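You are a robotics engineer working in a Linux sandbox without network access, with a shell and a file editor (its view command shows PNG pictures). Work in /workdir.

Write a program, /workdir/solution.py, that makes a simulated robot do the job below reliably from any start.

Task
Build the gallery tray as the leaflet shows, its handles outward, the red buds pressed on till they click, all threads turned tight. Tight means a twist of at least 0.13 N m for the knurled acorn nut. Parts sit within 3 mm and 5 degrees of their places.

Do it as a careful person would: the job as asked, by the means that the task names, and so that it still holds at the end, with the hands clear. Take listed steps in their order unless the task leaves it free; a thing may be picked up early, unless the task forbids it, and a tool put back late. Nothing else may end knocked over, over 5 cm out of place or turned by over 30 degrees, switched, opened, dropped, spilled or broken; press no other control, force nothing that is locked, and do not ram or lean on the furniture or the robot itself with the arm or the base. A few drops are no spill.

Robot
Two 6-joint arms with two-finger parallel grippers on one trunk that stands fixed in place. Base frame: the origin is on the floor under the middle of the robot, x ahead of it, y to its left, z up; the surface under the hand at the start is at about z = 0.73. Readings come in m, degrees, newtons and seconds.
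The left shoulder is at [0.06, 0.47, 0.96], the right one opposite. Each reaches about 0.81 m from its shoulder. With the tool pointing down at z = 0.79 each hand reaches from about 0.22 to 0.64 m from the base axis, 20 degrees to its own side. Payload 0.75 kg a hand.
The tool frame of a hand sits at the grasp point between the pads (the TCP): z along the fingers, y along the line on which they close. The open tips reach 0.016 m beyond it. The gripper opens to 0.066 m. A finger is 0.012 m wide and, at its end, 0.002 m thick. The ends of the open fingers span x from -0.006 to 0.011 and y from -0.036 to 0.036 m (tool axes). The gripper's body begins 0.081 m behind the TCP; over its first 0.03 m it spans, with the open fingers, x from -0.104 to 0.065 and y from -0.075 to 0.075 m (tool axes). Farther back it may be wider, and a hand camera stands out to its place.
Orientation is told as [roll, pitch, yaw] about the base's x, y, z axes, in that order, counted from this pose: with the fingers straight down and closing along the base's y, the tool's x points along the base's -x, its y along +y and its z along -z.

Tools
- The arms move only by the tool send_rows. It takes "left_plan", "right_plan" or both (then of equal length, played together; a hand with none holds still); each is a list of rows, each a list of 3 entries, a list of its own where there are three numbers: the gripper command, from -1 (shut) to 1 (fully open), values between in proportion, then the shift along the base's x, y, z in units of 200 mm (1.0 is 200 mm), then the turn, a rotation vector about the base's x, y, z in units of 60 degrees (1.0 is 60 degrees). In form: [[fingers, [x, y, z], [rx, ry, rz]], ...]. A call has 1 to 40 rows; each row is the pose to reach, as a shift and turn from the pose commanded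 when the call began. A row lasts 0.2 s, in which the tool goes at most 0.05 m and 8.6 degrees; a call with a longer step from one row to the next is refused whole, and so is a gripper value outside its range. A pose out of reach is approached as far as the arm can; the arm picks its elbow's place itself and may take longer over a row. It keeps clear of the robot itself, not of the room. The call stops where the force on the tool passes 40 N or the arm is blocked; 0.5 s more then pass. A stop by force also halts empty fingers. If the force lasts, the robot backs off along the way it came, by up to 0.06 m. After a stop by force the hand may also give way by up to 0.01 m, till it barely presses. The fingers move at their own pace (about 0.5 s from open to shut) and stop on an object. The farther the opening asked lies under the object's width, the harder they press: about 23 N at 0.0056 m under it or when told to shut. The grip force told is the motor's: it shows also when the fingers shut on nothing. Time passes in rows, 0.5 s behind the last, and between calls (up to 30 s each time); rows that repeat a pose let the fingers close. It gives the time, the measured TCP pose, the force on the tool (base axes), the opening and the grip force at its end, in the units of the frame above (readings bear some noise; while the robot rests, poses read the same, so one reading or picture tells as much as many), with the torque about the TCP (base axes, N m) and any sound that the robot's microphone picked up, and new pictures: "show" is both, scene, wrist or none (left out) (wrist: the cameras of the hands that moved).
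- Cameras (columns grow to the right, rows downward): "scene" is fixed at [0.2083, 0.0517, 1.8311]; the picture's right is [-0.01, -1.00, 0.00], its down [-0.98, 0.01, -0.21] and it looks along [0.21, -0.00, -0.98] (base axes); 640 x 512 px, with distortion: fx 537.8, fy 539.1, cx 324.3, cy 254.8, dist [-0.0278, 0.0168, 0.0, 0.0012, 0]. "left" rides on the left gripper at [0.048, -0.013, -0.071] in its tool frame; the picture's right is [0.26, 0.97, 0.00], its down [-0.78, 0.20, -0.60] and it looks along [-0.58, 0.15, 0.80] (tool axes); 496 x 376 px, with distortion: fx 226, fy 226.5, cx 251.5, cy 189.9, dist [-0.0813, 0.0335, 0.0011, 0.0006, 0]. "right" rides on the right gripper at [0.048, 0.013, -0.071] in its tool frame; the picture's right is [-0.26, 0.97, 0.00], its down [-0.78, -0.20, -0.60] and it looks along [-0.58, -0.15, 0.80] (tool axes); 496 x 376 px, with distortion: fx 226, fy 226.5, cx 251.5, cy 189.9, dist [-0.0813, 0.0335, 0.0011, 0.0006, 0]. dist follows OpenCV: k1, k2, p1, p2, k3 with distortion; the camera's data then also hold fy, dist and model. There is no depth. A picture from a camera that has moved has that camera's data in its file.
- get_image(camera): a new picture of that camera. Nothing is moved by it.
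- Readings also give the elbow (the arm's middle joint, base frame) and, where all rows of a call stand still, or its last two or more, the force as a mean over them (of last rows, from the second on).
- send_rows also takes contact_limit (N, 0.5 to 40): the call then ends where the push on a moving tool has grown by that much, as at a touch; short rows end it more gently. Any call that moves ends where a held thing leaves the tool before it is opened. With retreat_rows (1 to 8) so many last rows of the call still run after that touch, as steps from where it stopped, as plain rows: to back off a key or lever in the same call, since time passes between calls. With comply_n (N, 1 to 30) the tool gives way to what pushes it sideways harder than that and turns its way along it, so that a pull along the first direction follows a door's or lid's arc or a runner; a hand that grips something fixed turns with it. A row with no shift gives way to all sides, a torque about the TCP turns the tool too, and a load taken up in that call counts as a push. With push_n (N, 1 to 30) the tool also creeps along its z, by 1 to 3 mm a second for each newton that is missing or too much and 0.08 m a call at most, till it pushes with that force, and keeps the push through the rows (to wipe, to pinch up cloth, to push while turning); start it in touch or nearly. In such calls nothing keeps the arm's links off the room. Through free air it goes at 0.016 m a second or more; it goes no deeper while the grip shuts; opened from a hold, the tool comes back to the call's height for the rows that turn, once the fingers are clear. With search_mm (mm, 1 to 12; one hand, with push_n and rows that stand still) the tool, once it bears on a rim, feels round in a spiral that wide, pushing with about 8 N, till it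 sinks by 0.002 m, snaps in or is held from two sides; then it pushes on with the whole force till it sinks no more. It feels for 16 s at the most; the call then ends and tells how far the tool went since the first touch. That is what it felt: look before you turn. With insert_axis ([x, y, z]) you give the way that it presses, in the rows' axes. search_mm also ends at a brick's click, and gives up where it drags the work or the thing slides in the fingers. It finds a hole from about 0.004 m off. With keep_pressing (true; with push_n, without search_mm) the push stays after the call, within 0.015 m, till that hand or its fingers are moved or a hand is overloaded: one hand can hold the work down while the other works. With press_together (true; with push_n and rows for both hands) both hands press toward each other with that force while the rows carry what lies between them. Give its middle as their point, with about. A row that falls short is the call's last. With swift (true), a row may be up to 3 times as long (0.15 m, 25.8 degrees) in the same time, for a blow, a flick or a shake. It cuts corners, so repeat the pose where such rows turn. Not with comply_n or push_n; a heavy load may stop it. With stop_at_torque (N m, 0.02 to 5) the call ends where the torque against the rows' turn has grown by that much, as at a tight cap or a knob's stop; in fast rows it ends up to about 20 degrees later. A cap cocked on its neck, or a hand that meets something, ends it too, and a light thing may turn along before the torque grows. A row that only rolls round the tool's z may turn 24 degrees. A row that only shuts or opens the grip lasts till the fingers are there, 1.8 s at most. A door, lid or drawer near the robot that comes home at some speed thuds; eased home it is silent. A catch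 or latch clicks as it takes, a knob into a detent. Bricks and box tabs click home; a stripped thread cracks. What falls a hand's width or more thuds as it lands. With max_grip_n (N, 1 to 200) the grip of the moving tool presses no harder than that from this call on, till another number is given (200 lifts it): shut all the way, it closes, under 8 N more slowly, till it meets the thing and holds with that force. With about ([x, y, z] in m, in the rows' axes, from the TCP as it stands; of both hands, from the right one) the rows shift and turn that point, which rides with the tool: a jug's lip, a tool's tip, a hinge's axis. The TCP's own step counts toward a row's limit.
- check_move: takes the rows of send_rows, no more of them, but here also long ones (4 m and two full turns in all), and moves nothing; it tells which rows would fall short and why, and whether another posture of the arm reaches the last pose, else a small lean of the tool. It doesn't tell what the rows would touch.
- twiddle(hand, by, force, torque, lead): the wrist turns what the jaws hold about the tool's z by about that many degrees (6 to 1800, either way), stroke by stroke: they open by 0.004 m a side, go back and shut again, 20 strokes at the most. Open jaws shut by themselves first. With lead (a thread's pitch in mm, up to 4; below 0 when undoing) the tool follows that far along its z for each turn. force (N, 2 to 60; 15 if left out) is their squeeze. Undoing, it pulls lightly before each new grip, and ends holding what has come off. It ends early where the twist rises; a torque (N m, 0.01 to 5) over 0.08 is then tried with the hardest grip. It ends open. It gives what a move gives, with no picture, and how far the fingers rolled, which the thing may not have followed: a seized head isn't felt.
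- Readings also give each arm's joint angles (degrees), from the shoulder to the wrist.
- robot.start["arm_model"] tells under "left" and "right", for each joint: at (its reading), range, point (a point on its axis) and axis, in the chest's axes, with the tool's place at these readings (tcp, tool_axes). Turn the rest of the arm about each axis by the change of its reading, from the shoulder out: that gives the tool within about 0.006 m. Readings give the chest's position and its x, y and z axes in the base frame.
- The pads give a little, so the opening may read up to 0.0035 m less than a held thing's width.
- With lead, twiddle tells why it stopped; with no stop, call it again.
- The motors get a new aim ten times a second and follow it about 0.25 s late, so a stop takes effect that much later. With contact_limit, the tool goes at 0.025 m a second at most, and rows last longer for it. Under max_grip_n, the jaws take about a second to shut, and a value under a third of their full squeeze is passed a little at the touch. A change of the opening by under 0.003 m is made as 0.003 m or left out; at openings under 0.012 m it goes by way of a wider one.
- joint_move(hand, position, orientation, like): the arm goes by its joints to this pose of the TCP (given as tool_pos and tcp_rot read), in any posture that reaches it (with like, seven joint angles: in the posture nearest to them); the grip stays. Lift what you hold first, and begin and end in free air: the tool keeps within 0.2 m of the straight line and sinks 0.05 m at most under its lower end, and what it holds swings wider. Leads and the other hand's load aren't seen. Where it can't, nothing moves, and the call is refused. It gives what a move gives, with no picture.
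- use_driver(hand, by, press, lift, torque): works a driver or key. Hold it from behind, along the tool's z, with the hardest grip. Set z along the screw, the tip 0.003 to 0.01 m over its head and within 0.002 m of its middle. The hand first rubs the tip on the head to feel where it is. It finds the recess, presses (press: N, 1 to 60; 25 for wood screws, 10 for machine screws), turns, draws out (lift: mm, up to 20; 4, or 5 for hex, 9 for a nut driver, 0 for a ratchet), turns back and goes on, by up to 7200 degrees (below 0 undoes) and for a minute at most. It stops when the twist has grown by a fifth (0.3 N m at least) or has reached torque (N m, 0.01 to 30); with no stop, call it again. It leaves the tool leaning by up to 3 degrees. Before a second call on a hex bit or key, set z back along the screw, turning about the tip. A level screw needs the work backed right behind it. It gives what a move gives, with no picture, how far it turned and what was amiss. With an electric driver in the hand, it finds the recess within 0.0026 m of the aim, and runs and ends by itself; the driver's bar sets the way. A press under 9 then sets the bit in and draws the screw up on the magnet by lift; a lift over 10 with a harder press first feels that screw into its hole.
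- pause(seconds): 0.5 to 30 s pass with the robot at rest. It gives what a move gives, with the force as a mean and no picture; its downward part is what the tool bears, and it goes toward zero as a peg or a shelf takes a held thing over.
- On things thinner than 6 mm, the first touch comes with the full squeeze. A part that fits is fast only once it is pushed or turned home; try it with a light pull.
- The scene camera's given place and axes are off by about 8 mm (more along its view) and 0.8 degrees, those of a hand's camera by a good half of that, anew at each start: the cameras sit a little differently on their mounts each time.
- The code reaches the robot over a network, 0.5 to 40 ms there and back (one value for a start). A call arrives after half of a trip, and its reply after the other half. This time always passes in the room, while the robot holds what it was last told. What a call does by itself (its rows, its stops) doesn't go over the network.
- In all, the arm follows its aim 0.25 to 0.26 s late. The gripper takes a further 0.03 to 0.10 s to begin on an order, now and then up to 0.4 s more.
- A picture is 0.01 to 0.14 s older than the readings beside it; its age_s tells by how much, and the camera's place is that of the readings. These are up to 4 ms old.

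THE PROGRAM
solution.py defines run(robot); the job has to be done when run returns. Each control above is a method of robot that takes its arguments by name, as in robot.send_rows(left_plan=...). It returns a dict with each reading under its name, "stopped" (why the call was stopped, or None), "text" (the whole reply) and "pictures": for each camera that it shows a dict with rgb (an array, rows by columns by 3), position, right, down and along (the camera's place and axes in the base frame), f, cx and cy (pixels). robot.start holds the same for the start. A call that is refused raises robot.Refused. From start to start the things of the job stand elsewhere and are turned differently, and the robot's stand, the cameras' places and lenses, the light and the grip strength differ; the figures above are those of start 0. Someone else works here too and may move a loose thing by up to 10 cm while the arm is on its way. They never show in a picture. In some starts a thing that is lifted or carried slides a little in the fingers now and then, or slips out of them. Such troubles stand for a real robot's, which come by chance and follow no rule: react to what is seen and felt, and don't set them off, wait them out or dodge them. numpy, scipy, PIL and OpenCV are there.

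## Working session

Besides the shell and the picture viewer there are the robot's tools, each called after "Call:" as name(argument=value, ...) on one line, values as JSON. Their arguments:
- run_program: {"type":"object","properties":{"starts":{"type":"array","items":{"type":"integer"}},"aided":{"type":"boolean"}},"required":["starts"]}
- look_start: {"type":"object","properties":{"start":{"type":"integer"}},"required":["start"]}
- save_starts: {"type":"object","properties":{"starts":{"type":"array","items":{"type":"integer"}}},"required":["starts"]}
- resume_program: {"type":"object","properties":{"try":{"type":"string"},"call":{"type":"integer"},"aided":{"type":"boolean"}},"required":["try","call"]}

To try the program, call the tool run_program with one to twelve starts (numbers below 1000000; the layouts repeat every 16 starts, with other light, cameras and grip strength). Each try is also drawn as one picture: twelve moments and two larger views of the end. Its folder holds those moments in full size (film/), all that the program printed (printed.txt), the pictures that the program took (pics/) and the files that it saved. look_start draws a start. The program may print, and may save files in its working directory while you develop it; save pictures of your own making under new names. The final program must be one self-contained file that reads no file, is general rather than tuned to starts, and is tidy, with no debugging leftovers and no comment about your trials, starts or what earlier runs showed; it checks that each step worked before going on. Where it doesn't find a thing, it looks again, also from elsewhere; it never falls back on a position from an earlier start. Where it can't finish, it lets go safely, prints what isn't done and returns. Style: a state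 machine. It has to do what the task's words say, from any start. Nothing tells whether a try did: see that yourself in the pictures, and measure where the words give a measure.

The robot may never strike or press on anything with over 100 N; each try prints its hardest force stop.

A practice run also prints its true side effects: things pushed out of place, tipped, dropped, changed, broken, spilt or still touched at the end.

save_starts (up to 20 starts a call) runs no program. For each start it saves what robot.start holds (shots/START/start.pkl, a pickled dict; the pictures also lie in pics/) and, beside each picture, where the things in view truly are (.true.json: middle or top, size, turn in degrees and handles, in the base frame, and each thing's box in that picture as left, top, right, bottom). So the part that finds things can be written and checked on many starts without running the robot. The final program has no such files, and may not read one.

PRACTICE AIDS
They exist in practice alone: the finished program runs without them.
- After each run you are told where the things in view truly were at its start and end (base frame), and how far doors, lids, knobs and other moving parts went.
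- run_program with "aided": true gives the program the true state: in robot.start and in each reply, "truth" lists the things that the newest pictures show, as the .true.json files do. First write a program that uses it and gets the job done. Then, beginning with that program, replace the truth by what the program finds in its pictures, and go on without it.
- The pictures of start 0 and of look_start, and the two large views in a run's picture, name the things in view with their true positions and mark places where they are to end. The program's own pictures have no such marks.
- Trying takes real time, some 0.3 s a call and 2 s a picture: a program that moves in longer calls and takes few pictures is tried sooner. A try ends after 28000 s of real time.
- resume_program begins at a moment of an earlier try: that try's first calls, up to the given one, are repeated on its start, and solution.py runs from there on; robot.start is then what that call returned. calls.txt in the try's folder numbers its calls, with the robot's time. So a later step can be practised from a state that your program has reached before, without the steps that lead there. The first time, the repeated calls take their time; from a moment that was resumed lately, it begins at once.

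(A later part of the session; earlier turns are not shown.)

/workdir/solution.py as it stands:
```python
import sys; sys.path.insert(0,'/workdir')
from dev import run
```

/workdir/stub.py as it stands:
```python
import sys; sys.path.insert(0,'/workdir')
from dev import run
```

```bash
cd /workdir; cat src/g_work.py
```

```text
# ---------------------------------------------------------------- handling

DROOP_PER_MM = 5.6
CARRYING_PACE = {'frame': .012, 'plate': .02, 'rail': .024}


class Worker:
    """What the hands do: look, fetch, put down, drag and mount. The left hand builds; the right one helps."""

    def __init__(self, robot):
        self.robot, self.world, self.segmenter = robot, World(), Segmenter()
        self.left, self.right = (Hand(robot, self.world, side) for side in ('left', 'right'))
        self.planner = Planner(self.world, self.left)
        self.views, self.parked, self.patches, self.unseen = [], set(), None, None
        self.subject, self.approach = None, None

    @property
    def frame(self):
        frames = self.world.known('frame')
        if not frames:
            raise Setback('the frame is not where it was')
        return frames[0]

    def blame(self):
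        """Notes that the work on the last part went wrong, so that another part or another grip comes first."""
        if self.subject:
            self.subject.failures += 1
            self.subject.spurned += [] if self.approach is None else [self.approach]

    def take_view(self, hand):
        picture = self.robot.get_image(camera=hand.side)['pictures'][hand.side]
        hand.read_camera(picture)
        return View(hand, picture, self.segmenter(picture['rgb']))

    def take_in(self, view):
        fits = self.world.observe(view)
        near = np.linalg.norm(self.patches - view.eye, axis=1) < .31
        self.unseen &= ~(near & view.shows(self.patches, 15) & (view.label_at(view.project(self.patches)) != FINGER))
        self.views = self.views[-7:] + [view]
        return fits

    def look(self, hand, *watchers):
        """Takes in a picture of each hand; what the first one holds may have slid since the last."""
        if hand.held:
            self.check_hold(hand)
            self.loosen_hold(hand, .3, (.5, .4, .15) if hand.held.kind in DROOP else (.4, 1, .4))
        return [self.take_in(self.take_view(each)) for each in (hand, *watchers)][0]

    def loosen_hold(self, hand, shift, turns):
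        hand.held.loosen(doubt_about(hand.R, hand.held.p - hand.p - hand.R @ TIP, (shift, shift / 3, shift), turns))

    def check_hold(self, hand):
        if hand.opening < max(hand.hold - 5.5 * MM, .4 * hand.hold):
            raise Setback(f'the {hand.held.kind} slipped out of the fingers')

    def look_from(self, hand, pose):
        self.use(hand)
        if not hand.held:
            hand.set_grip(WIDE_OPEN)
        self.travel(hand, *pose)
        return self.look(hand)

    def survey(self):
        """Looks over the table with both hands, and learns the arms' errors from what they see."""
        views = []
        for hand in self.world.hands:
            hand.command(DOWN, np.array([.33, .04 - hand.sign * .3, .98]))
        for hand in (self.right, self.left):
            self.use(hand)
            hand.set_grip(WIDE_OPEN)
            for x, y, z, yaw, pitch in ((.45, .1, .96, -25, 18), (.32, .06, .92, -20, 0), (.43, .22, .93, 5, 0),
                                        (.5, .24, .93, -80, 0), (.33, .36, .93, -5, 0), (.47, .36, .95, 65, 8)):
                R = rot_z(-hand.sign * yaw * DEG) @ rot_y(-pitch * DEG) @ DOWN
                hand.go((R, np.array([x, -hand.sign * y + .04, z]), .04, False))
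                views.append(self.take_view(hand))
        with self.world.looking_back():
            if not self.world.calibrate(views):
                raise Setback('the mat is nowhere to be seen')
            self.patches = self.planner.mat_grid(*(BOARD + [.08, .06]), .025)
            self.unseen = np.ones(len(self.patches), bool)
            for view in views:
                self.take_in(view)

    def search(self, found, near, sight=-UP):
        """Looks at one unseen patch of the table after another, from near on, till found() holds."""
        while self.unseen.any() and not found():
            open_ = self.patches[self.unseen]
            first = open_[np.linalg.norm(open_ - near, axis=1).argmin()]
            target = open_[np.linalg.norm(open_ - first, axis=1) < .09].mean(0)
            self.unseen &= np.linalg.norm(self.patches - first, axis=1) > .03
            for hand in sorted(self.world.hands, key=lambda h: norm(h.shoulder - target) + .1 * (h in self.parked)):
                pose = self.planner.viewpoint(hand, target, .23, self.skyline(), sight)
                if pose:
                    self.look_from(hand, pose)
                    with self.world.looking_back():
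                        self.world.locate_missing(self.views, LARGE[:3])
                    break
        return found()

    def find(self, kind):
        """The loose parts of a kind; if none is known, the table is searched, twice over and from two sides."""
        for sight in (-UP, unit(np.array([-.4, .3, -1]))):
            if not self.world.loose(kind):
                self.unseen[:], self.views = True, []
                near = self.world.last_seen.get(kind, self.world.mat.p)
                self.search(lambda: bool(self.world.loose(kind)), near, sight)
        if not self.world.loose(kind):
            raise Stuck(f'no loose {kind} is to be found')
        return self.world.loose(kind)

    def skyline(self):
        """The height above which things can be carried."""
        tops = [t.cloud()[:, 2].max() for t in self.world.things if t.parent not in self.world.hands]
        return max(tops + [MAT_TOP + (.035 if self.world.known('frame') else .08)]) + .018

    def cruising_height(self, hand, R):
        """The tool's height for passing over everything; a handle that is held by its end may swing down."""
        own = gripper_corners(WIDE_OPEN)
        if hand.held:
            own = np.r_[own, CLOUDS[hand.held.kind] @ hand.held.own_R.T + hand.held.own_p]
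        depth = -(own @ R[2]).min()
        if hand.held and hand.held.kind == 'handle' and abs((hand.held.own_p - TIP) @ hand.held.own_R[:, 1]) > .025:
            depth = .1
        return self.skyline() + depth + .01 * hand.laden

    def close_to(self, hand, R, p, distance, angle):
        return norm((p - hand.p)[:2]) < distance and norm(turn_of(R @ hand.R.T)) < angle * DEG

    def travel(self, hand, R, p):
        """Goes up, over everything and down to a pose."""
        pace, legs = CARRYING_PACE.get(hand.held and hand.held.kind, .04), []
        if not self.close_to(hand, R, p, .022, 22):
            high = max(self.cruising_height(hand, hand.R), self.cruising_height(hand, R))
            for _ in range(2 * (pace < .04)):
                if hand.p[2] < high - 8 * MM:
                    hand.go((hand.R, np.r_[hand.p[:2], high], .5 * pace))
                    self.check_hold(hand)
            if hand.held and hand.held.kind in MIDDLE and hand.held.middle[2] < MAT_TOP + .03:
                legs += [(hand.R, place, .5 * pace) for place in self.planner.way_in(hand)]
            start = legs[-1][1] if legs else hand.p
            if start[2] < high - 3 * MM:
                legs.append((hand.R, np.r_[start[:2], high], .75 * pace))
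            legs.append((R, np.r_[p[:2], max(high, p[2])], pace, False))
        if not legs or legs[-1][1][2] > p[2]:
            legs.append((R, p, .65 * pace))
        hand.go(*legs)

    def park(self, hand):
        if hand not in self.parked:
            self.travel(hand, DOWN, np.array([.31, .04 - hand.sign * .42, .95]))
            self.parked.add(hand)

    def use(self, hand):
        self.park(self.left if hand is self.right else self.right)
        self.parked.discard(hand)

    def post_watcher(self):
        """Sets the right hand where it sees the frame slantwise, clear of the left one and of what that holds."""
        R, p = self.frame.pose()
        sweep = np.concatenate([p + footprint('plate') @ R.T + z * UP for z in (.08, .12, .16, .2)])
        sweep = np.r_[sweep, sweep[-len(sweep) // 2:] - [.13, 0, -.05], BODY_FACE @ self.left.R.T + self.left.p]
        for distance in (.26, .3, .35, .4, .46):
            pose = self.planner.viewpoint(self.right, p + .06 * UP, distance, self.skyline(),
                                          unit(np.array([.35, .7, -.55])), sweep)
            if pose:
                self.right.set_grip(WIDE_OPEN)
                self.travel(self.right, *pose)
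                self.parked.discard(self.right)
                return [self.right]
        return []

    def look_at(self, thing, count):
        """Looks at a thing, from another side for each count; returns its fit."""
        for hand in sorted(self.world.hands, key=lambda h: norm(h.shoulder - thing.p) + .2 * (h in self.parked)):
            pose = self.planner.viewpoint(hand, thing.middle, .18, self.skyline(), unit(level(2 * count) / 3 - UP))
            if pose:
                return self.look_from(hand, pose).get(thing)
        return None

    def look_again(self, thing, count):
        (thing.parent or thing).loosen(doubt(2, 2, 8, 8) if thing.kind in RADIUS else doubt(3, 3, 2, 1.5))
        return self.look_at(thing, count)

    def grasp(self, thing, hands, grips, goals):
        """Goes to a thing, looks at it from close by and shuts the fingers on it; returns thing, hand and grip."""
        looked, misfits = None, 0
        for _ in range(7):
            plan = self.planner.best_pick(thing, hands, grips(thing), goals(thing))
            self.subject, self.approach = thing, plan and plan[2].R
            if not plan:
                self.look_again(thing, thing.failures)
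                raise Setback(f'there is no way to take the {thing.kind}')
            _, hand, grip = plan
            cloud = thing.cloud()
            top = cloud[np.linalg.norm((cloud - grip.pad)[:, :2], axis=1) < .045, 2].max()
            above = grip.p + grip.entry + UP * max(.025, top + .012 - (grip.p + grip.R @ TIP)[2])
            hand.set_grip(grip.width)
            if hand is looked and self.close_to(hand, grip.R, above, 7 * MM, 17):
                break
            self.use(hand)
            self.travel(hand, grip.R, above)
            fit = self.look(hand).get(thing)
            looked, root = hand, thing.parent or thing
            if not root.lost and not (fit and fit.taken):
                misfits += 1
                fit = self.look_again(thing, misfits)
                if misfits > 2 or misfits > 1 and not (fit and fit.taken):
                    self.world.forget(root)
                looked = None
            if root.lost:
                near = [t for t in self.world.loose(thing.kind) if norm(t.p - thing.p) < .04]
                if not near:
                    raise Setback(f'the {thing.kind} is not where it was')
                thing, looked = near[0], looked if misfits < 2 else hand
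        else:
            raise Setback(f'the {thing.kind} cannot be made out')
        hand.settle(grip.R, np.r_[above[:2], min(above[2], hand.p[2])], 2 * MM, 1)
        hover = grip.p + UP * (2 if grip.entry.any() else 5) * MM
        hand.go(*((grip.R, place, .012) for place in [hover + grip.entry] * bool(grip.entry.any()) + [hover]))
        hand.settle(grip.R, hover, 3 * MM, 1)
        hand.line_up(((grip.pad - grip.p) @ grip.R)[None], grip.pad[None], (.7 if thing.kind == 'nut' else 1.1) * MM)
        height = grip.p[2] - 1.5 * MM * (thing.kind == 'plate')
        hand.sink(height, firmly=True)
        if hand.p[2] > height + 1.2 * MM:
            hand.relax()
        hand.work_fingers(None)
        hand.hold = grip.hold
        if not max(grip.hold - 4.5 * MM, .45 * grip.hold) < hand.opening < grip.hold + 3.5 * MM:
            thing.loosen(doubt(3, 1, 5, 10) if thing.kind in RADIUS else doubt(3, 1, .5, 2))
            hand.work_fingers(grip.width)
            hand.go((grip.R, hover + grip.entry, .008), touching=True)
            raise Setback(f'the fingers did not close on the {thing.kind}')
        return thing, hand, grip

    def pick(self, thing, hands, mounting, goals):
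        """Takes a thing and lifts it; returns the hand that holds it."""
        thing, hand, grip = self.grasp(thing, hands, lambda t: self.planner.grips(t, mounting), goals)
        R, p = hand.pose()
        squared = swing(grip.closing, R[:, 1])
        pad = grip.pad - R[:, 1] * ((grip.pad - p) @ R[:, 1])
        pose = squared @ thing.R, pad + squared @ (thing.p - grip.pad)
        hand.held, hand.taken_from, hand.picked_at = thing, thing.pose(), (R, p)
        turns = (1, 3, 3) if thing.kind in RADIUS else (4 if thing.kind == 'plate' else 2.5, 2, 1)

        def hold(degrees):
            own_R, own_p = drooped(*pose, pad, degrees)
            own_R, own_p, lever = R.T @ own_R, (own_p - p) @ R, (own_p - pad) @ R
            spread = doubt_about(hand.R, hand.R @ lever, (.9, .25, .9), turns)
            thing.put(hand.R @ own_R, hand.p + hand.R @ own_p, spread, hand)

        expected = np.mean(DROOP.get(thing.kind, 0))
        hold(expected)
        if thing.kind in DROOP:
            hand.change_load(True)
            relief = turn(unit(np.cross(UP, pose[1] - pad)) * -expected * DEG)
            R, p = relief @ R, pad + relief @ (p - pad)
            nearer = self.planner.haul(hand, pose[1]) * (thing.kind == 'frame')
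            if nearer.any():
                hand.go((R, p + .02 * UP, .006), (R, p + nearer + .032 * UP, .005), touching=True)
                self.loosen_hold(hand, .5, (2, 2, 6))
            hand.go((R, p + nearer + .05 * UP, .006))
            if thing.kind == 'plate':
                hold(np.clip((hand.opening / MM - 2.3) * DROOP_PER_MM, 0, 26))
            self.look(hand)
            return hand
        if grip.entry.any():
            hand.go((R, p + 2 * MM * UP + grip.entry, .005), touching=True)
        shift = self.planner.way_out(hand)
        if shift.any():
            hand.go((R, hand.p + 1 * MM * UP + 1.2 * shift, .005), touching=True)
        return hand

    def let_go(self, hand, spare, rise):
        """Opens the fingers by spare, leaves the thing where it is and rises; from a handle, along the fingers."""
        thing, hand.held = hand.held, None
        if thing:
            thing.put(*thing.pose(), doubt(1.5, 1.5, 4, 4) if thing.kind in RADIUS else doubt(2, 2.5, 1.5, 1))
        hand.work_fingers(min(hand.opening + spare, WIDE_OPEN))
        if thing and thing.kind in DROOP:
            hand.change_load(False)
        closing = hand.R[:, 1] * bool(thing and thing.kind == 'handle')
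        hand.go((hand.R, hand.p + rise * unit(UP - closing * closing[2]), .015))

    def place_for(self, hand, preference):
        """The tool's pose, the held thing's and the fingers' spare opening for putting it down; None if nowhere."""
        thing, obstacles = hand.held, self.planner.obstacles(hand.held)
        back = Goals(hand.taken_from[:1], hand.taken_from[1:], [0], spare=6 * MM)
        for goals in (self.planner.free_places(thing, preference), back):
            _, R, p, index = self.planner.best_goal(hand, thing.own_R, thing.own_p, hand.opening, goals, hand.joints,
                                                    obstacles)
            if R is not None:
                return R, p, goals.Rs[index], goals.ps[index], goals.spare
        return None

    def put_down(self, hand, preference):
        thing, place = hand.held, None
        for attempt in range(4):
            place = self.place_for(hand, preference) or place
            if not place:
                raise Setback(f'there is no place for the {thing.kind}')
            R, p, resting_R, resting_p, spare = place
            if attempt and self.close_to(hand, R, p, .022, 22):
                break
            self.travel(hand, R, p + UP * (.04 if thing.kind in DROOP else .022))
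            self.look(hand)
        hand.settle(R, np.r_[p[:2], hand.p[2]], 3 * MM, 1)
        hand.go((R, p + 4 * MM * UP, .01))
        hand.go((R, p - UP * {'frame': 12, 'plate': 7, 'rail': 5}.get(thing.kind, 2) * MM, .003), touching=True)
        self.check_hold(hand)
        middle = thing.middle
        self.let_go(hand, spare, .06 if thing.kind == 'frame' else .035)
        if thing.kind in RADIUS and abs(resting_R[2, 2]) > .8:
            thing.put(np.eye(3), np.r_[middle[:2], self.world.floor_at(middle)], doubt(2.5, .5, 2, 2))
        else:
            thing.put(resting_R, np.r_[thing.p[:2], resting_p[2]], doubt(3, 1, 3, 3))
            self.look(hand)

    def transfer(self, things, preference):
        """Moves the one of these things that is moved most easily to a better place, standing up if it can be.

        If none can be taken, what lies right beside one is moved instead.
        """
        def goals(thing):
            return self.planner.free_places(thing, preference)

        def easiest(choice):
            hands, planner = self.world.hands, self.planner
            plans = [planner.best_pick(t, hands, planner.grips(t, False), goals(t)) for t in choice]
            costs = [(plan[0] if plan else 100) + t.failures for plan, t in zip(plans, choice)]
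            return choice[np.argmin(costs)], any(plans)

        thing, possible = easiest(things)
        if not possible and thing.failures and self.planner.neighbours(thing):
            thing = easiest(self.planner.neighbours(thing))[0]
            preference = self.planner.handy(thing.kind)
        self.put_down(self.pick(thing, self.world.hands, False, goals), preference)

    def drag(self, plate, R, p):
        """Draws the frame, by the rim of the plate on it, to this pose."""
        frame, shift = self.frame, (p - self.frame.p) * [1, 1, 0]
        pinch = max(PINCHES['plate'], key=lambda entry: unit(plate.R @ (np.array(entry[0]) * [1, 1, 0])) @ shift)
        _, hand, _ = self.grasp(plate, [self.left], lambda t: self.planner.large_grips(t, [pinch], (0, 15, 30)),
                                lambda t: None)
        turned = swing(frame.R[:, 0], R[:, 0] * np.sign(R[:, 0] @ frame.R[:, 0]))
        tool, start = turned @ hand.R, hand.p + 1.5 * MM * UP
        way = (p + turned @ (start - frame.p) - start) * [1, 1, 0]
        out = unit(turned @ plate.R @ (np.array(pinch[0]) * [1, 1, 0]))
        for part in (.4, .7, 1) if norm(way) > .08 else (1,):
            before = hand.p
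            hand.go((tool, start + way - (1 - part) * out * (way @ out), .012), touching=True)
            origin = frame.p + (hand.p - before) * [1, 1, 0]
            frame.put(frame.R, origin, doubt_about(np.eye(3), origin - hand.p, (2, 2, .5), (.3, .3, 4)))
            self.look(hand)
            if hand.opening < 1 * MM or frame.lost:
                break
        hand.relax()
        self.let_go(hand, 10 * MM, .06)
        frame.loosen(doubt(2, .3, .2, 1.5))
        self.inspect(frame.p, 2)

    def inspect(self, target, count):
        """Looks down on a place on the tray from several sides."""
        for angle in (-100, 20, 140)[:count]:
            pose = self.planner.viewpoint(self.left, target + .03 * UP, .22, self.skyline(),
                                          unit(.4 * level(angle * DEG) - UP))
            if pose:
                self.look_from(self.left, pose)

    def mount(self, seats):
        """Brings the part in the left hand over the studs of one of these seats and down on to it."""
        hand, thing, goals = self.left, self.left.held, self.planner.seat_goals(self.frame, seats)
        _, R, _, index = self.planner.best_goal(hand, thing.own_R, thing.own_p, hand.opening, goals, hand.joints,
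                                                self.planner.obstacles(thing))
        if R is None:
            raise Setback(f'the {thing.kind} cannot be brought to its seat')
        fitting = Fitting(self, goals.seats[index], self.frame.R.T @ goals.Rs[index])
        if not fitting.engage():
            fitting.seat.failures += 1
            raise Setback(f'the {thing.kind} does not go on')
        hand.caught = True
        return fitting

    def attach(self, thing, seat):
        """From now on the thing rides on the frame."""
        frame = self.frame
        R = max((frame.R @ R for R in seat.turns), key=lambda R: R[:, 0] @ thing.R[:, 0])
        spread = doubt(.4, .3, *(1, 1) if thing.kind in RADIUS else (.1, .4 if thing.kind == 'handle' else .15))
        if thing.kind in LARGE:
            frame.loosen(doubt(norm((frame.p + frame.R @ seat.p - thing.p)[:2]) / MM, 0, 0, .3))
        thing.put(R, frame.p + frame.R @ seat.p, spread, frame)
        seat.part, thing.failures = thing, 0

    def seated(self, thing, seat):
        """Whether a large part is seen to lie on its seat."""
        holes = (seat.holes @ thing.R.T + thing.p - self.frame.p) @ self.frame.R
        misses = [holes - seat.holes @ R.T - seat.p for R in seat.turns]
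        return any((abs(miss + 2 * MM * UP) < np.array([6, 6, 7]) * MM).all() for miss in misses)

    def free_hands(self):
        """After a setback: puts down what is held, or lets go of it where it is, and rises."""
        for hand in self.world.hands:
            if hand in self.parked:
                continue
            thing = hand.held
            try:
                if thing and not hand.caught:
                    self.check_hold(hand)
                    hand.go((hand.R, np.r_[hand.p[:2], max(hand.p[2], self.cruising_height(hand, hand.R))], .012))
                    if thing.kind in RADIUS and not self.world.known('frame'):
                        self.find('frame')
                    self.put_down(hand, self.planner.handy(thing.kind))
            except Setback:
                self.lower(hand)
            hand.caught = False
            self.let_go(hand, 7 * MM, np.clip(.9 - hand.p[2], .005, .07))

    def lower(self, hand):
        """Brings what the hand still holds down to whatever lies under it. What has fallen is forgotten, and what
        has turned in the fingers is taken back to where it was picked up."""
        thing = hand.held
        if not thing:
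            return
        try:
            self.check_hold(hand)
            drop = (thing.cloud()[:, 2] - self.world.floor_at(thing.cloud())).min()
        except Setback:
            self.world.forget(thing)
            hand.held, (R, p) = None, hand.picked_at
            if thing.kind in DROOP:
                hand.change_load(False)
            if thing.kind != 'frame':
                if thing.kind in DROOP or hand.opening < 2 * MM or hand.caught:
                    return
                self.travel(hand, R, np.r_[p[:2], self.skyline() + .06])
            drop = hand.p[2] - p[2] - 3 * MM
        R, p = hand.pose()
        for depth in np.linspace(0, drop, int(max(drop, 0) / .01) + 2)[1:] if drop > 0 else ():
            hand.go((R, p - depth * UP, .006), touching=True)
            if hand.p[2] - p[2] + depth > 6 * MM:
                break


class Fitting:
    """The left hand with a part over its seat. turn is the part's turn there, or the tool's with a round part."""

    def __init__(self, worker, seat, turn_):
        self.worker, self.hand, self.thing, self.seat, self.turn = worker, worker.left, worker.left.held, seat, turn_
        self.watchers, self.round = [], seat.kind in RADIUS

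    def aim(self, gap):
        """The tool's pose with the part's underside this far (mm) above the studs' tops."""
        R, p = self.worker.frame.pose()
        tool = R @ self.turn if self.round else R @ self.turn @ self.thing.own_R.T
        if self.seat.kind in ('baluster', 'rosette'):
            axis = tool @ self.thing.own_R[:, 2]
            tool = turn(.7 * turn_of(swing(axis, R[:, 2] * np.sign(axis[2])))) @ tool
        return tool, p + R @ [*self.seat.p[:2], self.seat.top + gap * MM] - tool @ self.thing.own_p

    def tops(self):
        """The ends of the studs, one for each of the part's holes."""
        R, p = self.worker.frame.pose()
        studs = self.seat.holes @ self.turn.T + self.seat.p
        return p + np.c_[studs[:, :2], np.where(abs(studs[:, 0]) < .01, .0756, .078)] @ R.T

    def gaps(self):
        """For each hole how far (mm) it lies above the end of its stud."""
        return (self.seat.holes @ self.thing.R.T + self.thing.p - self.tops())[:, 2] / MM

    def look(self):
        self.worker.look(self.hand, *self.watchers)

    def centre(self, gap, tolerance, beside=0):
        """Hovers this far (mm) above the studs, where the shoulder will bring the holes down on them, or beside."""
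        R, p = self.aim(gap)
        self.hand.go((R, p + beside, .008))
        self.hand.settle(R, p + beside, 3 * MM, 2)
        self.hand.line_up(self.seat.holes @ self.thing.own_R.T + self.thing.own_p, self.tops() + beside, tolerance * MM)

    def sink(self, gap):
        self.hand.sink(self.aim(gap)[1][2])

    def engage(self):
        """Gets the part's holes over the studs' ends; returns whether it did."""
        for attempt in range(5):
            self.worker.travel(self.hand, *self.aim(28))
            if self.thing.kind in DROOP and not self.watchers:
                self.watchers = self.worker.post_watcher()
            self.look()
            for gap in (12,) if self.round else (20, 12, 7):
                self.hand.go((*self.aim(gap), .01))
                self.look()
            if self.round and abs(self.thing.own_R[2, 2]) < np.cos(12 * DEG):
                raise Setback(f'the {self.thing.kind} has turned in the fingers')
            if (self.feel_in if self.seat.kind in ('nut', 'bud') else self.slip_on)(attempt):
                return True
            self.hand.go((self.hand.R, self.hand.p + .012 * UP, .008), touching=True)
            self.worker.loosen_hold(self.hand, .8, (2, 2, .5))
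            self.worker.frame.loosen(doubt(.5, 0, 0, .2))
        return False

    def slip_on(self, attempt):
        """Lowers a part that the studs pass through; later attempts aim a little to one side after another."""
        beside = 1.1 * MM * level((90 * attempt + 45 * self.seat.failures) * DEG) * (attempt > 0)
        self.centre(4 if self.round else 5, .5 if self.round else .7, beside)
        self.sink(-7 if self.round else -9)
        for wiggled in (False, True):
            if wiggled:
                R, p = self.aim(0)
                self.hand.wiggle(R, p + beside, (2.6 + .3 * attempt) * MM, 7 * MM, 0 if self.round else .9 * DEG)
            if not self.round:
                self.worker.loosen_hold(self.hand, .5, (2, 1, .3))
                self.look()
            if self.gaps().max() < (-3.8 if self.round else -2.5):
                return True
        return False

    def height(self):
        return self.hand.chain(self.hand.joints)[1][2] / MM

    def feel_in(self, attempt):
        """Lowers a cap: it is on when it clicks, or sinks deeper than where it bore on the stud beside its hole.

        A nut that sinks deeper than its thread would let it has slid off the stud.
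        """
        self.centre(4, 1, self.aim(0)[0][:, 1] * 3.5 * MM * (-1) ** attempt)
        self.sink(-5)
        bearing, top = self.height(), self.gaps()[0]

        def on():
            return self.height() < bearing - 1.2 or self.seat.kind == 'bud' and self.hand.clicks > 0

        if not on():
            self.centre(top + 3.5, .4)
            self.sink(top - 6)
        if not on():
            self.hand.wiggle(*self.aim(0), (2.2 + .4 * attempt) * MM, 5 * MM)
        return on() and (self.seat.kind == 'bud' or self.height() > bearing - 5.3)

    def push_home(self):
        """Slides the part down the studs to its seat."""
        depth = (self.seat.p[2] - self.seat.top) / MM
        for gap in np.r_[np.linspace(self.gaps().mean(), depth + 4, 2 + int(-depth / 18))[1:], depth - 2.5]:
            self.hand.go((*self.aim(gap), .007), touching=True)
            if self.gaps().min() > gap + 5.5:
                self.hand.wiggle(*self.aim(gap), 1.8 * MM, 7 * MM)
                if self.gaps().min() > gap + 7:
                    break
```

```bash
cd /workdir; cat src/e_arm.py
```

```text
# ---------------------------------------------------------------- the arms

LINKS = np.array([[0, 0, 0], [.0595, 0, .3], [0, 0, .2], [0, 0, .1], [0, 0, .1048], [0, 0, .095]])
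LOWEST = np.array([-170, -95, 32, -120, 12, -168]) * DEG
HIGHEST = np.array([170, 67, 165, 120, 120, 168]) * DEG
DOWN = np.diag([-1., 1., -1.])
WIDE_OPEN = .066
WRIST_JUMP = .38 * DEG
YIELDING = np.array([1, 1, 1, 3, 3, 3])
# Points of the gripper (tool axes), each with the least x at which the robot lets it come near its trunk.
GUARDED = np.array([(0, 45, -86, 225), (0, -45, -86, 225), (31, 0, -85, 225), (0, 0, -139, 255), (0, 0, 0, 243),
                    (-100, 25, -90, 190), (-100, -25, -90, 190), (-104, 0, -130, 197)]) * MM


class Setback(Exception):
    """A step didn't work out; the state machine goes on from what it then sees."""


class Stuck(Exception):
    """The job can't be finished."""


def camera_pose(picture):
    left, _, right = np.linalg.svd(np.c_[picture['right'], picture['down'], picture['along']])
    return left @ right, np.array(picture['position'])


class Hand:
    """An arm with its gripper and camera. Poses are true ones: the joints' readings plus the learnt errors."""

    def __init__(self, robot, world, side):
        self.robot, self.world, self.side, self.sign = robot, world, side, -1 if side == 'left' else 1
        self.shoulder = np.array([.06, -self.sign * .47, .96])
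        self.slots, self.errors = world.take_slots(15), np.zeros(15)
        self.lost, self.grip, self.fingers, self.clicks = False, 1., [], 0
        self.held, self.hold, self.caught, self.taken_from, self.picked_at = None, 0., False, None, None
        self.sag, self.unladen, self.laden, self.moves, self.adrift = np.zeros(6), np.zeros(6), False, 0, True
        self.read(robot.start)
        self.aim, self.last_look = self.chain(self.joints)[:2], self.joints
        self.wander = np.array([.6 * MM] * 3 + [.2 * DEG] * 3) ** 2
        world.covariance[self.slots, self.slots] = np.r_[(np.array([1.5, .4, .55, 2.8, 1.8, 2.6]) * DEG) ** 2,
                                                         (np.array([6, 2.5, 2]) * MM) ** 2, self.wander]
        self.joints = self.inverse(DOWN, np.array([.52, -self.sign * .3, .8]))
        world.measure(self.jacobian()[:3], np.diag((np.array([1.5, 2.5, 1.5]) * MM) ** -2), np.zeros(3))
        self.read(robot.start)
        self.camera = Thing(world, 'camera', *camera_pose(robot.start['pictures'][side]), doubt(4, 4, .4, .4), self)
        self.mount = self.camera.own_R, self.camera.own_p
        self.fingers = [Thing(world, 'finger' + end, *self.pose(), np.zeros((6, 6)), self) for end in '+-']
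        world.hands.append(self)
        self.read(robot.start)

    def chain(self, joints):
        """The tool's axes and place by the readings alone, and each joint's axis and place."""
        R, p, axes, places = np.eye(3), self.shoulder, [], []
        for angle, axis, link in zip(joints, 'zyyzyz', LINKS):
            axes.append(R[:, 2] * self.sign if axis == 'z' else R[:, 1])
            places.append(p)
            R = R @ (rot_z(self.sign * angle) if axis == 'z' else rot_y(angle))
            p = p + R @ link
        return R, p, np.array(axes), np.array(places)

    def inverse(self, R, p):
        """The joints' angles for one pose or a stack of them."""
        x, y, z = np.moveaxis(p - (LINKS[4, 2] + LINKS[5, 2]) * R[..., 2] - self.shoulder, -1, 0)
        far, upper, fore = np.sqrt(x * x + y * y + z * z), norm(LINKS[1]), LINKS[2, 2] + LINKS[3, 2]
        swivel, lean = np.arctan2(y, x), np.arctan2(np.hypot(x, y), z)
        first = lean - np.arccos(np.minimum((upper ** 2 + far ** 2 - fore ** 2) / (2 * upper * far), 1))
        second = lean + np.arccos(np.minimum((fore ** 2 + far ** 2 - upper ** 2) / (2 * fore * far), 1))
        first = first - np.arctan2(LINKS[1, 0], LINKS[1, 2])
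        along = np.stack([np.sin(second) * np.cos(swivel), np.sin(second) * np.sin(swivel), np.cos(second)], -1)
        across = np.stack([-np.sin(swivel), np.cos(swivel), 0 * swivel], -1)
        W = np.stack([np.cross(across, along), across, along], -2) @ R
        twist, roll = np.arctan2(W[..., 1, 2], W[..., 0, 2]), np.arctan2(W[..., 2, 1], -W[..., 2, 0])
        return np.stack([self.sign * swivel, first, second - first, self.sign * twist,
                         np.arccos(np.clip(W[..., 2, 2], -1, 1)), self.sign * roll], -1)

    def solve(self, R, p, near=None):
        """The readings at which the tool truly has this pose."""
        joints = self.inverse(turn(-self.errors[12:]) @ R, p - self.errors[6:9] - self.errors[9:12]) - self.errors[:6]
        middle = 0 if near is None else near[5]
        joints[..., 5] = (joints[..., 5] - middle + np.pi) % (2 * np.pi) - np.pi + middle
        return joints

    def room_from_trunk(self, joints):
        """For a stack of readings, how far the gripper stays from where the robot won't let it go."""
        R, p = np.eye(3), self.shoulder
        for angles, axis, link in zip(joints.T, 'zyyzyz', LINKS):
            R = R @ Rotation.from_rotvec(np.outer(angles, (0, 0, self.sign) if axis == 'z' else (0, 1, 0))).as_matrix()
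            p = p + R @ link
        x, _, z = (p[:, None] + GUARDED[:, :3] @ R.transpose(0, 2, 1)).T
        return (x.T + .55 * np.maximum(z.T - .866, 0) - GUARDED[:, 3]).min(1)

    def effort(self, R, p, start=None):
        """The cost of poses: for joints near their limits, for nearness to the trunk and for the way from start."""
        joints = self.solve(R, p)
        ease = np.array(np.minimum(joints - LOWEST, HIGHEST - joints).min(-1) / (14 * DEG))
        near = (ease > 0) & (p[..., 0] - np.maximum(R[..., 0, :], 0) @ [.05, 0, .14] < .32)
        if near.any():
            ease[near] = np.minimum(ease[near], self.room_from_trunk(joints[near]) / (15 * MM))
        way = 0 if start is None else .12 * abs(joints - start).max(-1)
        return np.where(ease > 0, .5 * np.maximum(1 - ease, 0) + way, np.inf)

    def pose(self):
        R, p = self.chain(self.joints + self.errors[:6])[:2]
        return turn(self.errors[12:]) @ R, p + self.errors[6:9] + self.errors[9:12]

    @property
    def R(self):
        return self.pose()[0]

    @property
    def p(self):
        return self.pose()[1]

    def jacobian(self):
        _, p, axes, places = self.chain(self.joints + self.errors[:6])
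        J = np.zeros((6, len(self.world.covariance)))
        J[:, self.slots] = np.c_[np.r_[np.cross(axes, p - places).T, axes.T], np.eye(6)[:, :3], np.eye(6)]
        return J

    def correct(self, change):
        self.errors += change

    def forget_posture(self, kept):
        """Lets the part of the error that goes with posture and load fade."""
        slots, covariance = self.slots[9:], self.world.covariance
        self.errors[9:] *= kept
        covariance[slots] *= kept
        covariance[:, slots] *= kept
        covariance[slots, slots] += (1 - kept ** 2) * self.wander

    def stand_at(self, joints, opening):
        moved = norm((joints - self.last_look) * [1, 1, 1, .6, .6, .25])
        self.forget_posture(np.exp(-(moved / .45) ** 2 - moved / 2))
        self.last_look = joints
        self.set_readings(joints, opening)

    def set_readings(self, joints, opening):
        self.joints, self.opening = joints, opening
        for finger_, end in zip(self.fingers, (1, -1)):
            finger_.own_p = np.array([0, end * opening / 2, 0])

    def read(self, reply):
        name = self.side + '_'
        R = Rotation.from_euler('xyz', reply[name + 'tcp_rot'], degrees=True).as_matrix() @ DOWN
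        self.set_readings(np.delete(reply[name + 'joint angles'], 2) * DEG, reply[name + 'opening'])
        self.sharpen(R, np.array(reply[name + 'tool_pos']))
        self.twist = -(reply[name + 'wrist_torque'] @ R[:, 2])

    def read_camera(self, picture):
        R, p = camera_pose(picture)
        R = R @ self.mount[0].T
        self.sharpen(R, p - R @ self.mount[1])

    def sharpen(self, R, p):
        """Refines the joints' angles by the tool's pose, which is told more finely."""
        rough_R, rough_p, axes, places = self.chain(self.joints)
        J = np.r_[np.cross(axes, rough_p - places).T / (.1 * MM), axes.T / (.06 * DEG), np.eye(6) / (.08 * DEG)]
        miss = np.r_[(p - rough_p) / (.1 * MM), turn_of(R @ rough_R.T) / (.06 * DEG), [0] * 6]
        self.joints = self.joints + np.linalg.lstsq(J, miss, rcond=None)[0]

    def send(self, rows, aim):
        try:
            reply = self.robot.send_rows(**{self.side + '_plan': rows})
        except self.robot.Refused as refusal:
            raise Setback(f'a move was refused: {refusal}')
        self.read(reply)
        self.aim, self.clicks = aim, self.clicks + ('snap' in reply['text'])
        if reply['stopped']:
            self.aim, self.adrift = self.chain(self.joints)[:2], True
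            raise Setback(reply['stopped'])

    def command(self, R, p):
        """Moves by the joints, after which the commanded pose is known; rows only add to it, and a stop upsets it."""
        angles = Rotation.from_matrix(R @ DOWN).as_euler('xyz', degrees=True)
        posture = np.insert(self.inverse(R, p) / DEG, 2, 0)
        try:
            reply = self.robot.joint_move(hand=self.side, position=p.tolist(), orientation=angles.tolist(),
                                          like=posture.tolist())
        except self.robot.Refused:
            return
        self.read(reply)
        self.aim, self.adrift = (self.chain(self.joints)[:2], True) if reply['stopped'] else ((R, p), False)
        if not self.laden:
            self.sag, self.moves = np.zeros(6), 1

    def slackness(self, joints):
        """How far each joint comes to rest past its aim under its load, and the play that its friction leaves it."""
        _, p, axes, places = self.chain(joints)
        elbow, wrist, tool = ((np.cross(UP, point - places) * axes).sum(1) for point in (places[2], places[4], p))
        levers = .35 * elbow * (np.arange(6) == 1) + .35 * wrist + .3 * tool
        return self.sag + 3 * DEG * levers, np.array([.33, .2 + 1.4 * abs(levers[1]), .45, .1, .08, .33]) * DEG

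    def follow(self, path, touching):
        """Plays a path of joint readings, each joint led by its sag and play; learns the sag unless touching."""
        sag, play = self.slackness(self.joints)
        lead = self.inverse(*self.aim) + sag - self.joints
        lead = np.clip(((lead + np.pi) % (2 * np.pi) - np.pi) / play, -1, 1)
        aims, last = [], len(path) - 1
        for index in range(last):
            ahead = path[min(index + 3, last)] - path[max(min(index, last - 3), 0)]
            lead = np.where(abs(ahead) > np.array([.03, .04, .05, .08, .06, .1]) * DEG, np.sign(ahead), lead / 2)
            sag, play = self.slackness(path[index + 1])
            aims.append(path[index + 1] - sag + lead * play)
        poses = [self.chain(joints)[:2] for joints in aims]
        while poses:
            (R0, p0), rows = self.aim, []
            R, p = R0, p0
            while poses and len(rows) < 40 and (not rows or norm(rows[-1][2]) < 2.7):
                step, (R, p) = (R, p), poses[0]
                part = min(1, .048 / max(norm(p - step[1]), 1e-9), 8.4 * DEG / max(norm(turn_of(R @ step[0].T)), 1e-9))
                if part < 1:
                    R, p = turn(turn_of(R @ step[0].T) * part) @ step[0], step[1] + (p - step[1]) * part
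                else:
                    poses.pop(0)
                rows.append([self.grip, ((p - p0) / .2).tolist(), (turn_of(R @ R0.T) / (60 * DEG)).tolist()])
            self.send(rows, (R, p))
        if not touching and not self.adrift:
            self.learn_sag(self.joints - aims[-1] - sag, lead, play)

    def learn_sag(self, excess, lead, play):
        """Takes in how far the joints rest off their aims; too much means that the commanded pose isn't as thought."""
        led, most = abs(lead) == 1, (4 if self.laden else 1.2) * DEG
        change = excess + np.where(led, lead * play, -np.clip(excess, -1.2 * play - .1 * DEG, 1.2 * play + .1 * DEG))
        if self.moves > 5 and not self.laden and abs((self.sag + change) * [1, 1, 1, .5, 1, .5]).max() > .7 * DEG:
            self.adrift = True
            return
        self.moves += 1
        if abs(change).max() < 1.3 * most:
            self.sag = np.clip(self.sag + change / np.where(led, min(self.moves, 3), 1), -most, most)

    def change_load(self, laden):
        """Has the sag learnt anew: a heavy part was taken up or put down."""
        if laden != self.laden:
            self.sag, self.unladen = self.sag if laden else self.unladen, self.sag
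        self.laden, self.moves = laden, int(not laden)

    def leg(self, start, R, p, pace, straight=True):
        """The joint readings, row by row (pace: m a row), from start to a pose. A heavy part is kept from tipping."""
        goal = self.solve(R, p, start if straight and norm(turn_of(self.chain(start)[0] @ R.T)) < .3 else None)
        if min((goal - LOWEST).min(), (HIGHEST - goal).min()) < -9 * DEG:
            raise Setback('a pose is out of reach')
        (first_R, first), (last_R, last) = self.chain(start)[:2], self.chain(goal)[:2]

        def between(part):
            joints = start + (goal - start) * part
            turned, curved = self.chain(joints)[:2]
            if self.laden:
                turned = swing(turned @ unit(first_R[2] + (last_R[2] - first_R[2]) * part), UP) @ turned
            direct = first + (last - first) * part
            place = direct if straight else np.r_[curved[:2], direct[2]]
            found = self.inverse(turned, place)
            found[5] += 2 * np.pi * np.round((joints[5] - found[5]) / (2 * np.pi))
            return found if found[4] > 6 * DEG and abs(found - joints).max() < .5 else joints

        probes = [self.chain(between(part))[:2] for part in np.linspace(0, 1, 9)]
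        length = 8 * max(norm(b[1] - a[1]) for a, b in zip(probes, probes[1:]))
        angle = 8 * max(norm(turn_of(b[0] @ a[0].T)) for a, b in zip(probes, probes[1:]))
        rows = max(length / pace, angle / (min(pace / .03, 1) ** .5 * 7 * DEG))
        if rows < 1 and length < 6 * MM:
            return [between(.7), goal]
        count = int(np.ceil(rows)) + 2
        speeds = np.minimum(np.minimum(np.arange(1, count + 1) / 1.6, np.arange(count, 0, -1) ** 1.5 / 4), 1)
        return [between(part) for part in np.cumsum(speeds) / speeds.sum()]

    def go(self, *legs, touching=False):
        """Runs through legs (R, p, pace[, straight])."""
        path = [self.joints]
        for leg in legs:
            path += self.leg(path[-1], *leg)
        self.follow(np.array(path), touching)
        if self.adrift and not touching:
            self.command(*self.aim)
        if not touching and norm(self.p - legs[-1][1]) > (.045 if self.laden else .025):
            raise Setback('the arm fell short of its aim')

    def settle(self, R, p, tolerance, tries=3):
        for _ in range(tries):
            if norm((p - self.p) * [1, 1, .5]) < tolerance and norm(turn_of(R @ self.R.T)) < tolerance / .06:
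                return
            self.go((R, p, .02))

    def levers(self, points):
        """How points that ride on the tool move with each joint (points x 3 x 6)."""
        _, _, axes, places = self.chain(self.joints + self.errors[:6])
        return np.cross(axes, points[:, None] - places - self.errors[6:9]).transpose(0, 2, 1)

    def line_up(self, own, targets, tolerance):
        """Brings points (tool axes) to where the shoulder alone lowers them on to their targets.

        Elbow and forearm stick and jump, so only the swivel and the wrist make the correction.
        """
        for attempt in range(5):
            points = self.p + own @ self.R.T
            J, miss = self.levers(points), targets - points
            J = np.r_[J[:, :2].reshape(-1, 6), 3 * J[:, 2].mean(0)[None], .03 * np.eye(6)[5:]]
            miss = np.r_[miss[:, :2].ravel(), 3 * miss[:, 2].mean(), 0]

            def fitted(free, pitch=0.):
                change = pitch * np.eye(6)[4]
                change[free] = np.linalg.lstsq(J[:, free], miss - J @ change, rcond=None)[0]
                return np.linalg.norm((miss - J @ change)[:-2].reshape(-1, 2), axis=1).max(), change

            pitch = fitted([0, 1, 4, 5])[1][4]
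            pitch = np.sign(pitch) * np.clip(abs(pitch), WRIST_JUMP, 1.5 * DEG)
            left, change = min(fitted([0, 1, 5]), fitted([0, 1, 5], pitch), key=lambda f: f[0] + .05 * abs(f[1][4]))
            if fitted([1])[0] < max(tolerance, left + .25 * MM) + .15 * MM * attempt:
                return
            change[1] = 0
            self.follow(self.joints + np.outer([0, .6, 1], change), False)

    def sink(self, height, firmly=False):
        """Lowers the tool to a height by the shoulder alone; firmly makes up once for what it falls short."""
        for attempt in range(1 + firmly):
            drop = self.p[2] - height
            if drop > .7 * MM:
                parts = np.r_[np.linspace(0, 1, int(drop / (3 * MM)) + 2), 1]
                angle = drop * (1 + attempt) / -self.levers(self.p[None])[0, 2, 1]
                self.follow(self.joints + np.outer(parts * angle, np.eye(6)[1]), True)

    def pushing(self, depth):
        """The change of the joints' aims that presses straight down, as if to go deeper by so much."""
        lever = self.levers(self.p[None])[0, 2]
        return -depth * YIELDING * lever / (lever @ (YIELDING * lever))

    def press(self, depth, pace=3 * MM):
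        """Presses on what the tool touches."""
        parts = np.r_[np.linspace(0, 1, int(depth / pace) + 2), 1]
        self.follow(self.joints + np.outer(parts, self.pushing(depth)), True)

    def relax(self):
        """Takes back the push on whatever the tool is touching."""
        self.follow(np.array([self.joints] * 2), True)

    def wiggle(self, R, p, radius, depth, yaw=0.):
        """Pressing down, feels round p at the present height in a growing spiral; turns to and fro by up to yaw."""
        path, push, p = [self.joints], self.pushing(depth), np.r_[p[:2], self.p[2]]
        for row in range(1, 25):
            part, angle = min(row / 18, 1), row * 2 * np.pi / 9
            turned = rot_z(yaw * part * np.sin(.6 * angle)) @ R
            path.append(self.solve(turned, p + radius * part * level(angle), path[0]) + push)
        self.follow(np.array(path + [self.solve(R, p, path[0]) + push] * 2), True)

    def set_grip(self, width):
        """Opens to this width, or shuts with None, in the rows that follow."""
        self.grip = -1. if width is None else float(np.clip(2 * width / WIDE_OPEN - 1, -1, 1))

    def work_fingers(self, width):
        self.set_grip(width)
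        self.send([[self.grip, [0, 0, 0], [0, 0, 0]]], self.aim)

    def roll(self, angle, step=23.8 * DEG):
        """Turns the tool about its own axis: clockwise, seen from behind, for an angle above 0."""
        R, p = self.aim
        angles = np.linspace(0, angle, int(np.ceil(abs(angle) / step)) + 1)[1:]
        rows = [[self.grip, [0, 0, 0], (R[:, 2] * a / (60 * DEG)).tolist()] for a in angles]
        self.send(rows, (R @ rot_z(angle), p))
```

```bash
cd /workdir; cp stub.py solution.py; echo '{"setbacks":12,"seconds":420,"steps":0}' > cfg.json; cat dev.py | head -120
```

```text
"""development harness around core.Job: trace, snapshots for labelling, checkpoints"""
import os,sys,pickle,time,traceback,json,io,copy
os.environ['OMP_NUM_THREADS']=os.environ['OPENBLAS_NUM_THREADS']='1'
sys.path.insert(0,'/workdir')
import numpy as np,cv2,core
from core import *
np.set_printoptions(linewidth=200,suppress=True,precision=1)
NAME={'frame':'frame','plate':'plate','rail':'rail','handle':'handle','baluster':'balu','nut':'knur','rosette':'rose','bud':'enam'}
class Halt(BaseException): pass
class Proxy:
    def __init__(s,robot,cfg): s.r,s.start,s.Refused,s.n,s.t,s.truth,s.cfg,s.depth=robot,robot.start,robot.Refused,0,robot.start.get('t',0),[],cfg,0;s.f=open('trace.txt','w',buffering=1);s.t0=s.t;s.rows=[]
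    def log(s,*a): print(f'{s.n:4d} {s.t:6.1f}','  '*s.depth+' '.join(str(x) for x in a),file=s.f)
    def send_rows(s,**k):
        if s.t-s.t0>s.cfg.get('seconds',1e9): raise Halt('time')
        s.n+=1;r=s.r.send_rows(**k);s.t=r['t'];h='left' if 'left_plan' in k else 'right';s.last=r
        s.rows.append((s.n,k,{a:b for a,b in r.items() if a not in('pictures','truth','text')}))
        if r['stopped'] or 'heard' in r['text']: s.log('!!',r['stopped'],[l for l in r['text'].split('\n') if 'heard' in l])
        return r
    def joint_move(s,**k):
        s.n+=1;r=s.r.joint_move(**k);s.t=r['t'];s.last=r;s.log('joint_move',k['hand'],r['stopped'],r[k['hand']+'_tool_pos'],r[k['hand']+'_tcp_rot']);s.rows.append((s.n,k,{a:b for a,b in r.items() if a not in('pictures','truth','text')}));return r
    def get_image(s,**k):
        s.n+=1;r=s.r.get_image(**k);s.truth=r.get('truth',[]);s.pic=r['pictures'][k['camera']];return r
def versus(t,truth):
    c=t.p+t.R@((CLOUDS[t.kind].min(0)+CLOUDS[t.kind].max(0))/2);L=[u for u in truth if NAME.get(t.kind,'?') in u['name']]
    if L:
        u=min(L,key=lambda u:norm(u['centre']-c));d=(c-u['centre'])*1e3
        if norm(d)<40: return f"{t.kind}{np.round(d,1)}t{tilt_of(t.R)/DEG:.0f}/{u['tilt']:.0f}"
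    return f'{t.kind}?{np.round(c*1e3)}t{tilt_of(t.R)/DEG:.0f}'
def short(a):
    if isinstance(a,Thing): return f'{a.kind}@{np.round(a.p*1e3).astype(int)}'
    if isinstance(a,Hand): return a.side
    if isinstance(a,Seat): return f'seat-{a.kind}{np.round(a.p[:2]*1e3).astype(int)}'
    if isinstance(a,(list,tuple)): return '['+','.join(filter(None,map(short,a)))+']'
    if isinstance(a,np.ndarray): return str(np.round(a*1e3,1)) if a.shape==(3,) else ''
    if isinstance(a,float): return '%.4g'%a
    return str(a) if isinstance(a,(int,str,bool,np.bool_)) else ''
PX=None
def wrap(cls,name,after=None):
    f=getattr(cls,name,None)
    if f is None or hasattr(f,'orig'): return
    def g(self,*a,**k):
        if not after: PX.log(name,short(a))
        PX.depth+=not after
        try: r=f(self,*a,**k)
        except Setback as e:
            if not getattr(e,'told',0): PX.log('SETBACK',e);e.told=1;checkpoint(JOB,'s')
            raise
        finally: PX.depth-=not after
        if after: after(self,a,k,r)
        elif isinstance(r,(bool,np.bool_)): PX.log(name,'->',r)
        return r
    g.orig=f;setattr(cls,name,g)
def after_go(h,a,k,r):
    R,p=a[-1][:2];F=np.array(PX.last[h.side+'_force'])
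    PX.log('go',h.side[0],len(a),short(p),'miss',short(h.p-p),np.round(turn_of(h.R@R.T)/DEG,1),'T'*bool(k.get('touching',0)),'op%.1f'%(h.opening*1e3),'Fz%.0f'%F[2],'q',np.round(h.joints/DEG).astype(int))
def after_view(w,a,k,v):
    v.n,v.truth=PX.n,PX.truth
    if PX.cfg.get('snap',1): os.makedirs('snap',exist_ok=True);cv2.imwrite(f'snap/{v.n:04d}.png',PX.pic['rgb'][...,::-1])
def after_in(w,a,k,fits):
    v=a[0];W=w.world;Ts=[W.mat]+W.known()+v.hand.fingers
    key=[t for t in fits if t.parent is v.hand and t.kind in COUNT or t.kind in('frame','plate','rail')]
    PX.log('look',v.hand.side[0],v.n,' '.join(f'{t.kind[:4]}{"*"*(t.parent is v.hand)}:{f.share:.2f}/{f.size:.0f}'+('' if f.taken else 'X')+(f'/s{f.strain:.0f}' if f.strain>15 else '') for t,f in fits.items() if t in key or not f.taken and f.size>15),'|',' '.join(versus(t,v.truth) for t in key if t.parent in W.hands or t.kind=='frame') if v.truth else '')
    if PX.cfg.get('snap',1):
        d=dict(n=v.n,side=v.hand.side,focal=v.focal,centre=v.centre,lens=v.lens,R=v.R,eye=v.eye,opening=v.opening,joints=v.joints,he=(v.hand.camera.own_R,v.hand.camera.own_p),state=JOB.state,truth=v.truth,errors=v.hand.errors.copy())
        with W.looking_back():
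            W.enter(v);d['R'],d['eye']=v.R,v.eye
            d['things']=[dict(id=id(t),kind=t.kind,R=t.R,p=t.p,parent=None if not t.parent else getattr(t.parent,'side','frame'),fit=(fits[t].share,fits[t].size,fits[t].taken,fits[t].present) if t in fits else None) for t in Ts]
        pickle.dump(d,open(f'snap/{v.n:04d}.pkl','wb'))
def checkpoint(job,pre=''):
    w=job.worker;keep=w.robot,w.segmenter,w.views;w.robot=w.segmenter=w.left.robot=w.right.robot=None;w.views=[]
    os.makedirs('ck',exist_ok=True);pickle.dump((job,PX.r.dump() if type(PX.r).__name__=='Mock' else None),open(f'ck/{pre}{PX.n:04d}.pkl','wb'))
    w.robot,w.segmenter,w.views=keep;w.left.robot=w.right.robot=w.robot
def upgrade(job):
    for t in job.world.things: t.__dict__.setdefault('spurned',[])
    for h in job.world.hands: h.__dict__.setdefault('picked_at',h.pose())
    job.worker.__dict__.setdefault('approach',None)
    for s in job.seats: s.__dict__.setdefault('empty_grips',0)
def run(robot,cfg=None):
    global PX,JOB
    cfg=cfg or json.load(open('/workdir/cfg.json'));PX=Proxy(robot,cfg);t0=time.time();c0=time.process_time()
    for n in 'survey search find post_watcher grasp pick let_go put_down transfer drag inspect mount attach free_hands lower'.split()+cfg.get('wrap',[]): wrap(Worker,n)
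    for n in 'engage slip_on feel_in push_home'.split(): wrap(Fitting,n)
    for n in 'tighten press_on_top leave'.split(): wrap(Job,n)
    wrap(Hand,'go',after_go);wrap(Worker,'take_view',after_view);wrap(Worker,'take_in',after_in)
    wrap(Hand,'work_fingers',lambda h,a,k,r:PX.log('fingers',short(a),'-> %.1f'%(h.opening*1e3)))
    def landing(h,a,k,r):
        P=h.p+a[0]@h.R.T;J=h.levers(P)[:,:,1];m=P+J*((a[1]-P)[:,2].mean()/J[:,2].mean())-a[1];PX.log('line_up','%.1f'%(np.linalg.norm(m[:,:2],axis=1).max()*1e3),short(m.mean(0)),'h%.1f'%((P-a[1])[:,2].min()*1e3));h.lined=a[:2]
    def sunk(h,a,k,r):
        o,t=getattr(h,'lined',None) or (np.zeros((1,3)),h.p[None]);h.lined=None;PX.log('sink','%.1f'%(a[0]*1e3),'miss %.1f'%((h.p[2]-a[0])*1e3),'off',short((h.p+o@h.R.T-t).mean(0)),'op%.1f'%(h.opening*1e3),'Fz%.0f'%PX.last[h.side+'_force'][2])
    wrap(Hand,'line_up',landing);wrap(Hand,'sink',sunk)
    wrap(Hand,'wiggle',lambda h,a,k,r:PX.log('wiggle','miss',short(h.p-a[1])))
    wrap(Hand,'roll',lambda h,a,k,r:PX.log('roll %.0f'%(a[0]/DEG),'q6 %.0f twist %.3f op %.1f'%(h.joints[5]/DEG,h.twist,h.opening*1e3),short(h.p)))
    wrap(World,'forget',lambda w,a,k,r:PX.log('forget',short(a)));wrap(World,'add',lambda w,a,k,r:PX.log('add',short(r),'t%.0f'%(tilt_of(r.R)/DEG)))
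    if cfg.get('resume'):
        JOB=pickle.load(open(cfg['resume'],'rb'))[0];w=JOB.worker;w.robot=w.left.robot=w.right.robot=PX;w.segmenter=core.Segmenter();upgrade(JOB);PX.n=int(cfg['resume'][-8:-4])
        if cfg.get('patch'): exec(cfg['patch'],dict(globals(),job=JOB))
    else: JOB=Job(PX)
    job=JOB;step=Job.step;S=[];rec=Job.recover;nset=[0]
    def mystep(self):
        if self.state in cfg.get('until',[]): raise Halt('until')
        if nset[0]>=cfg.get('setbacks',99): raise Halt('setbacks')
        checkpoint(self);PX.log('=====',self.state);S.append(f'{self.state[:4]}@{PX.n}');step(self)
    def myrec(self): nset[0]+=1;print(f'  (call {PX.n})');rec(self)
    Job.step,Job.recover=mystep,myrec
    try: job.run()
    except Halt as e: print('HALT',e);checkpoint(job)
    except Exception: traceback.print_exc(file=sys.stdout);PX.log(traceback.format_exc())
    finally: Job.step,Job.recover=step,rec
    pickle.dump(PX.rows,open('rows.pkl','wb'))
    if cfg.get('steps',1): print(' '.join(S))
    print(f'state {job.state} calls {PX.n} sim {PX.t:.0f}s real {time.time()-t0:.0f}s cpu {time.process_time()-c0:.0f}s setbacks {nset[0]}')
    return job
```

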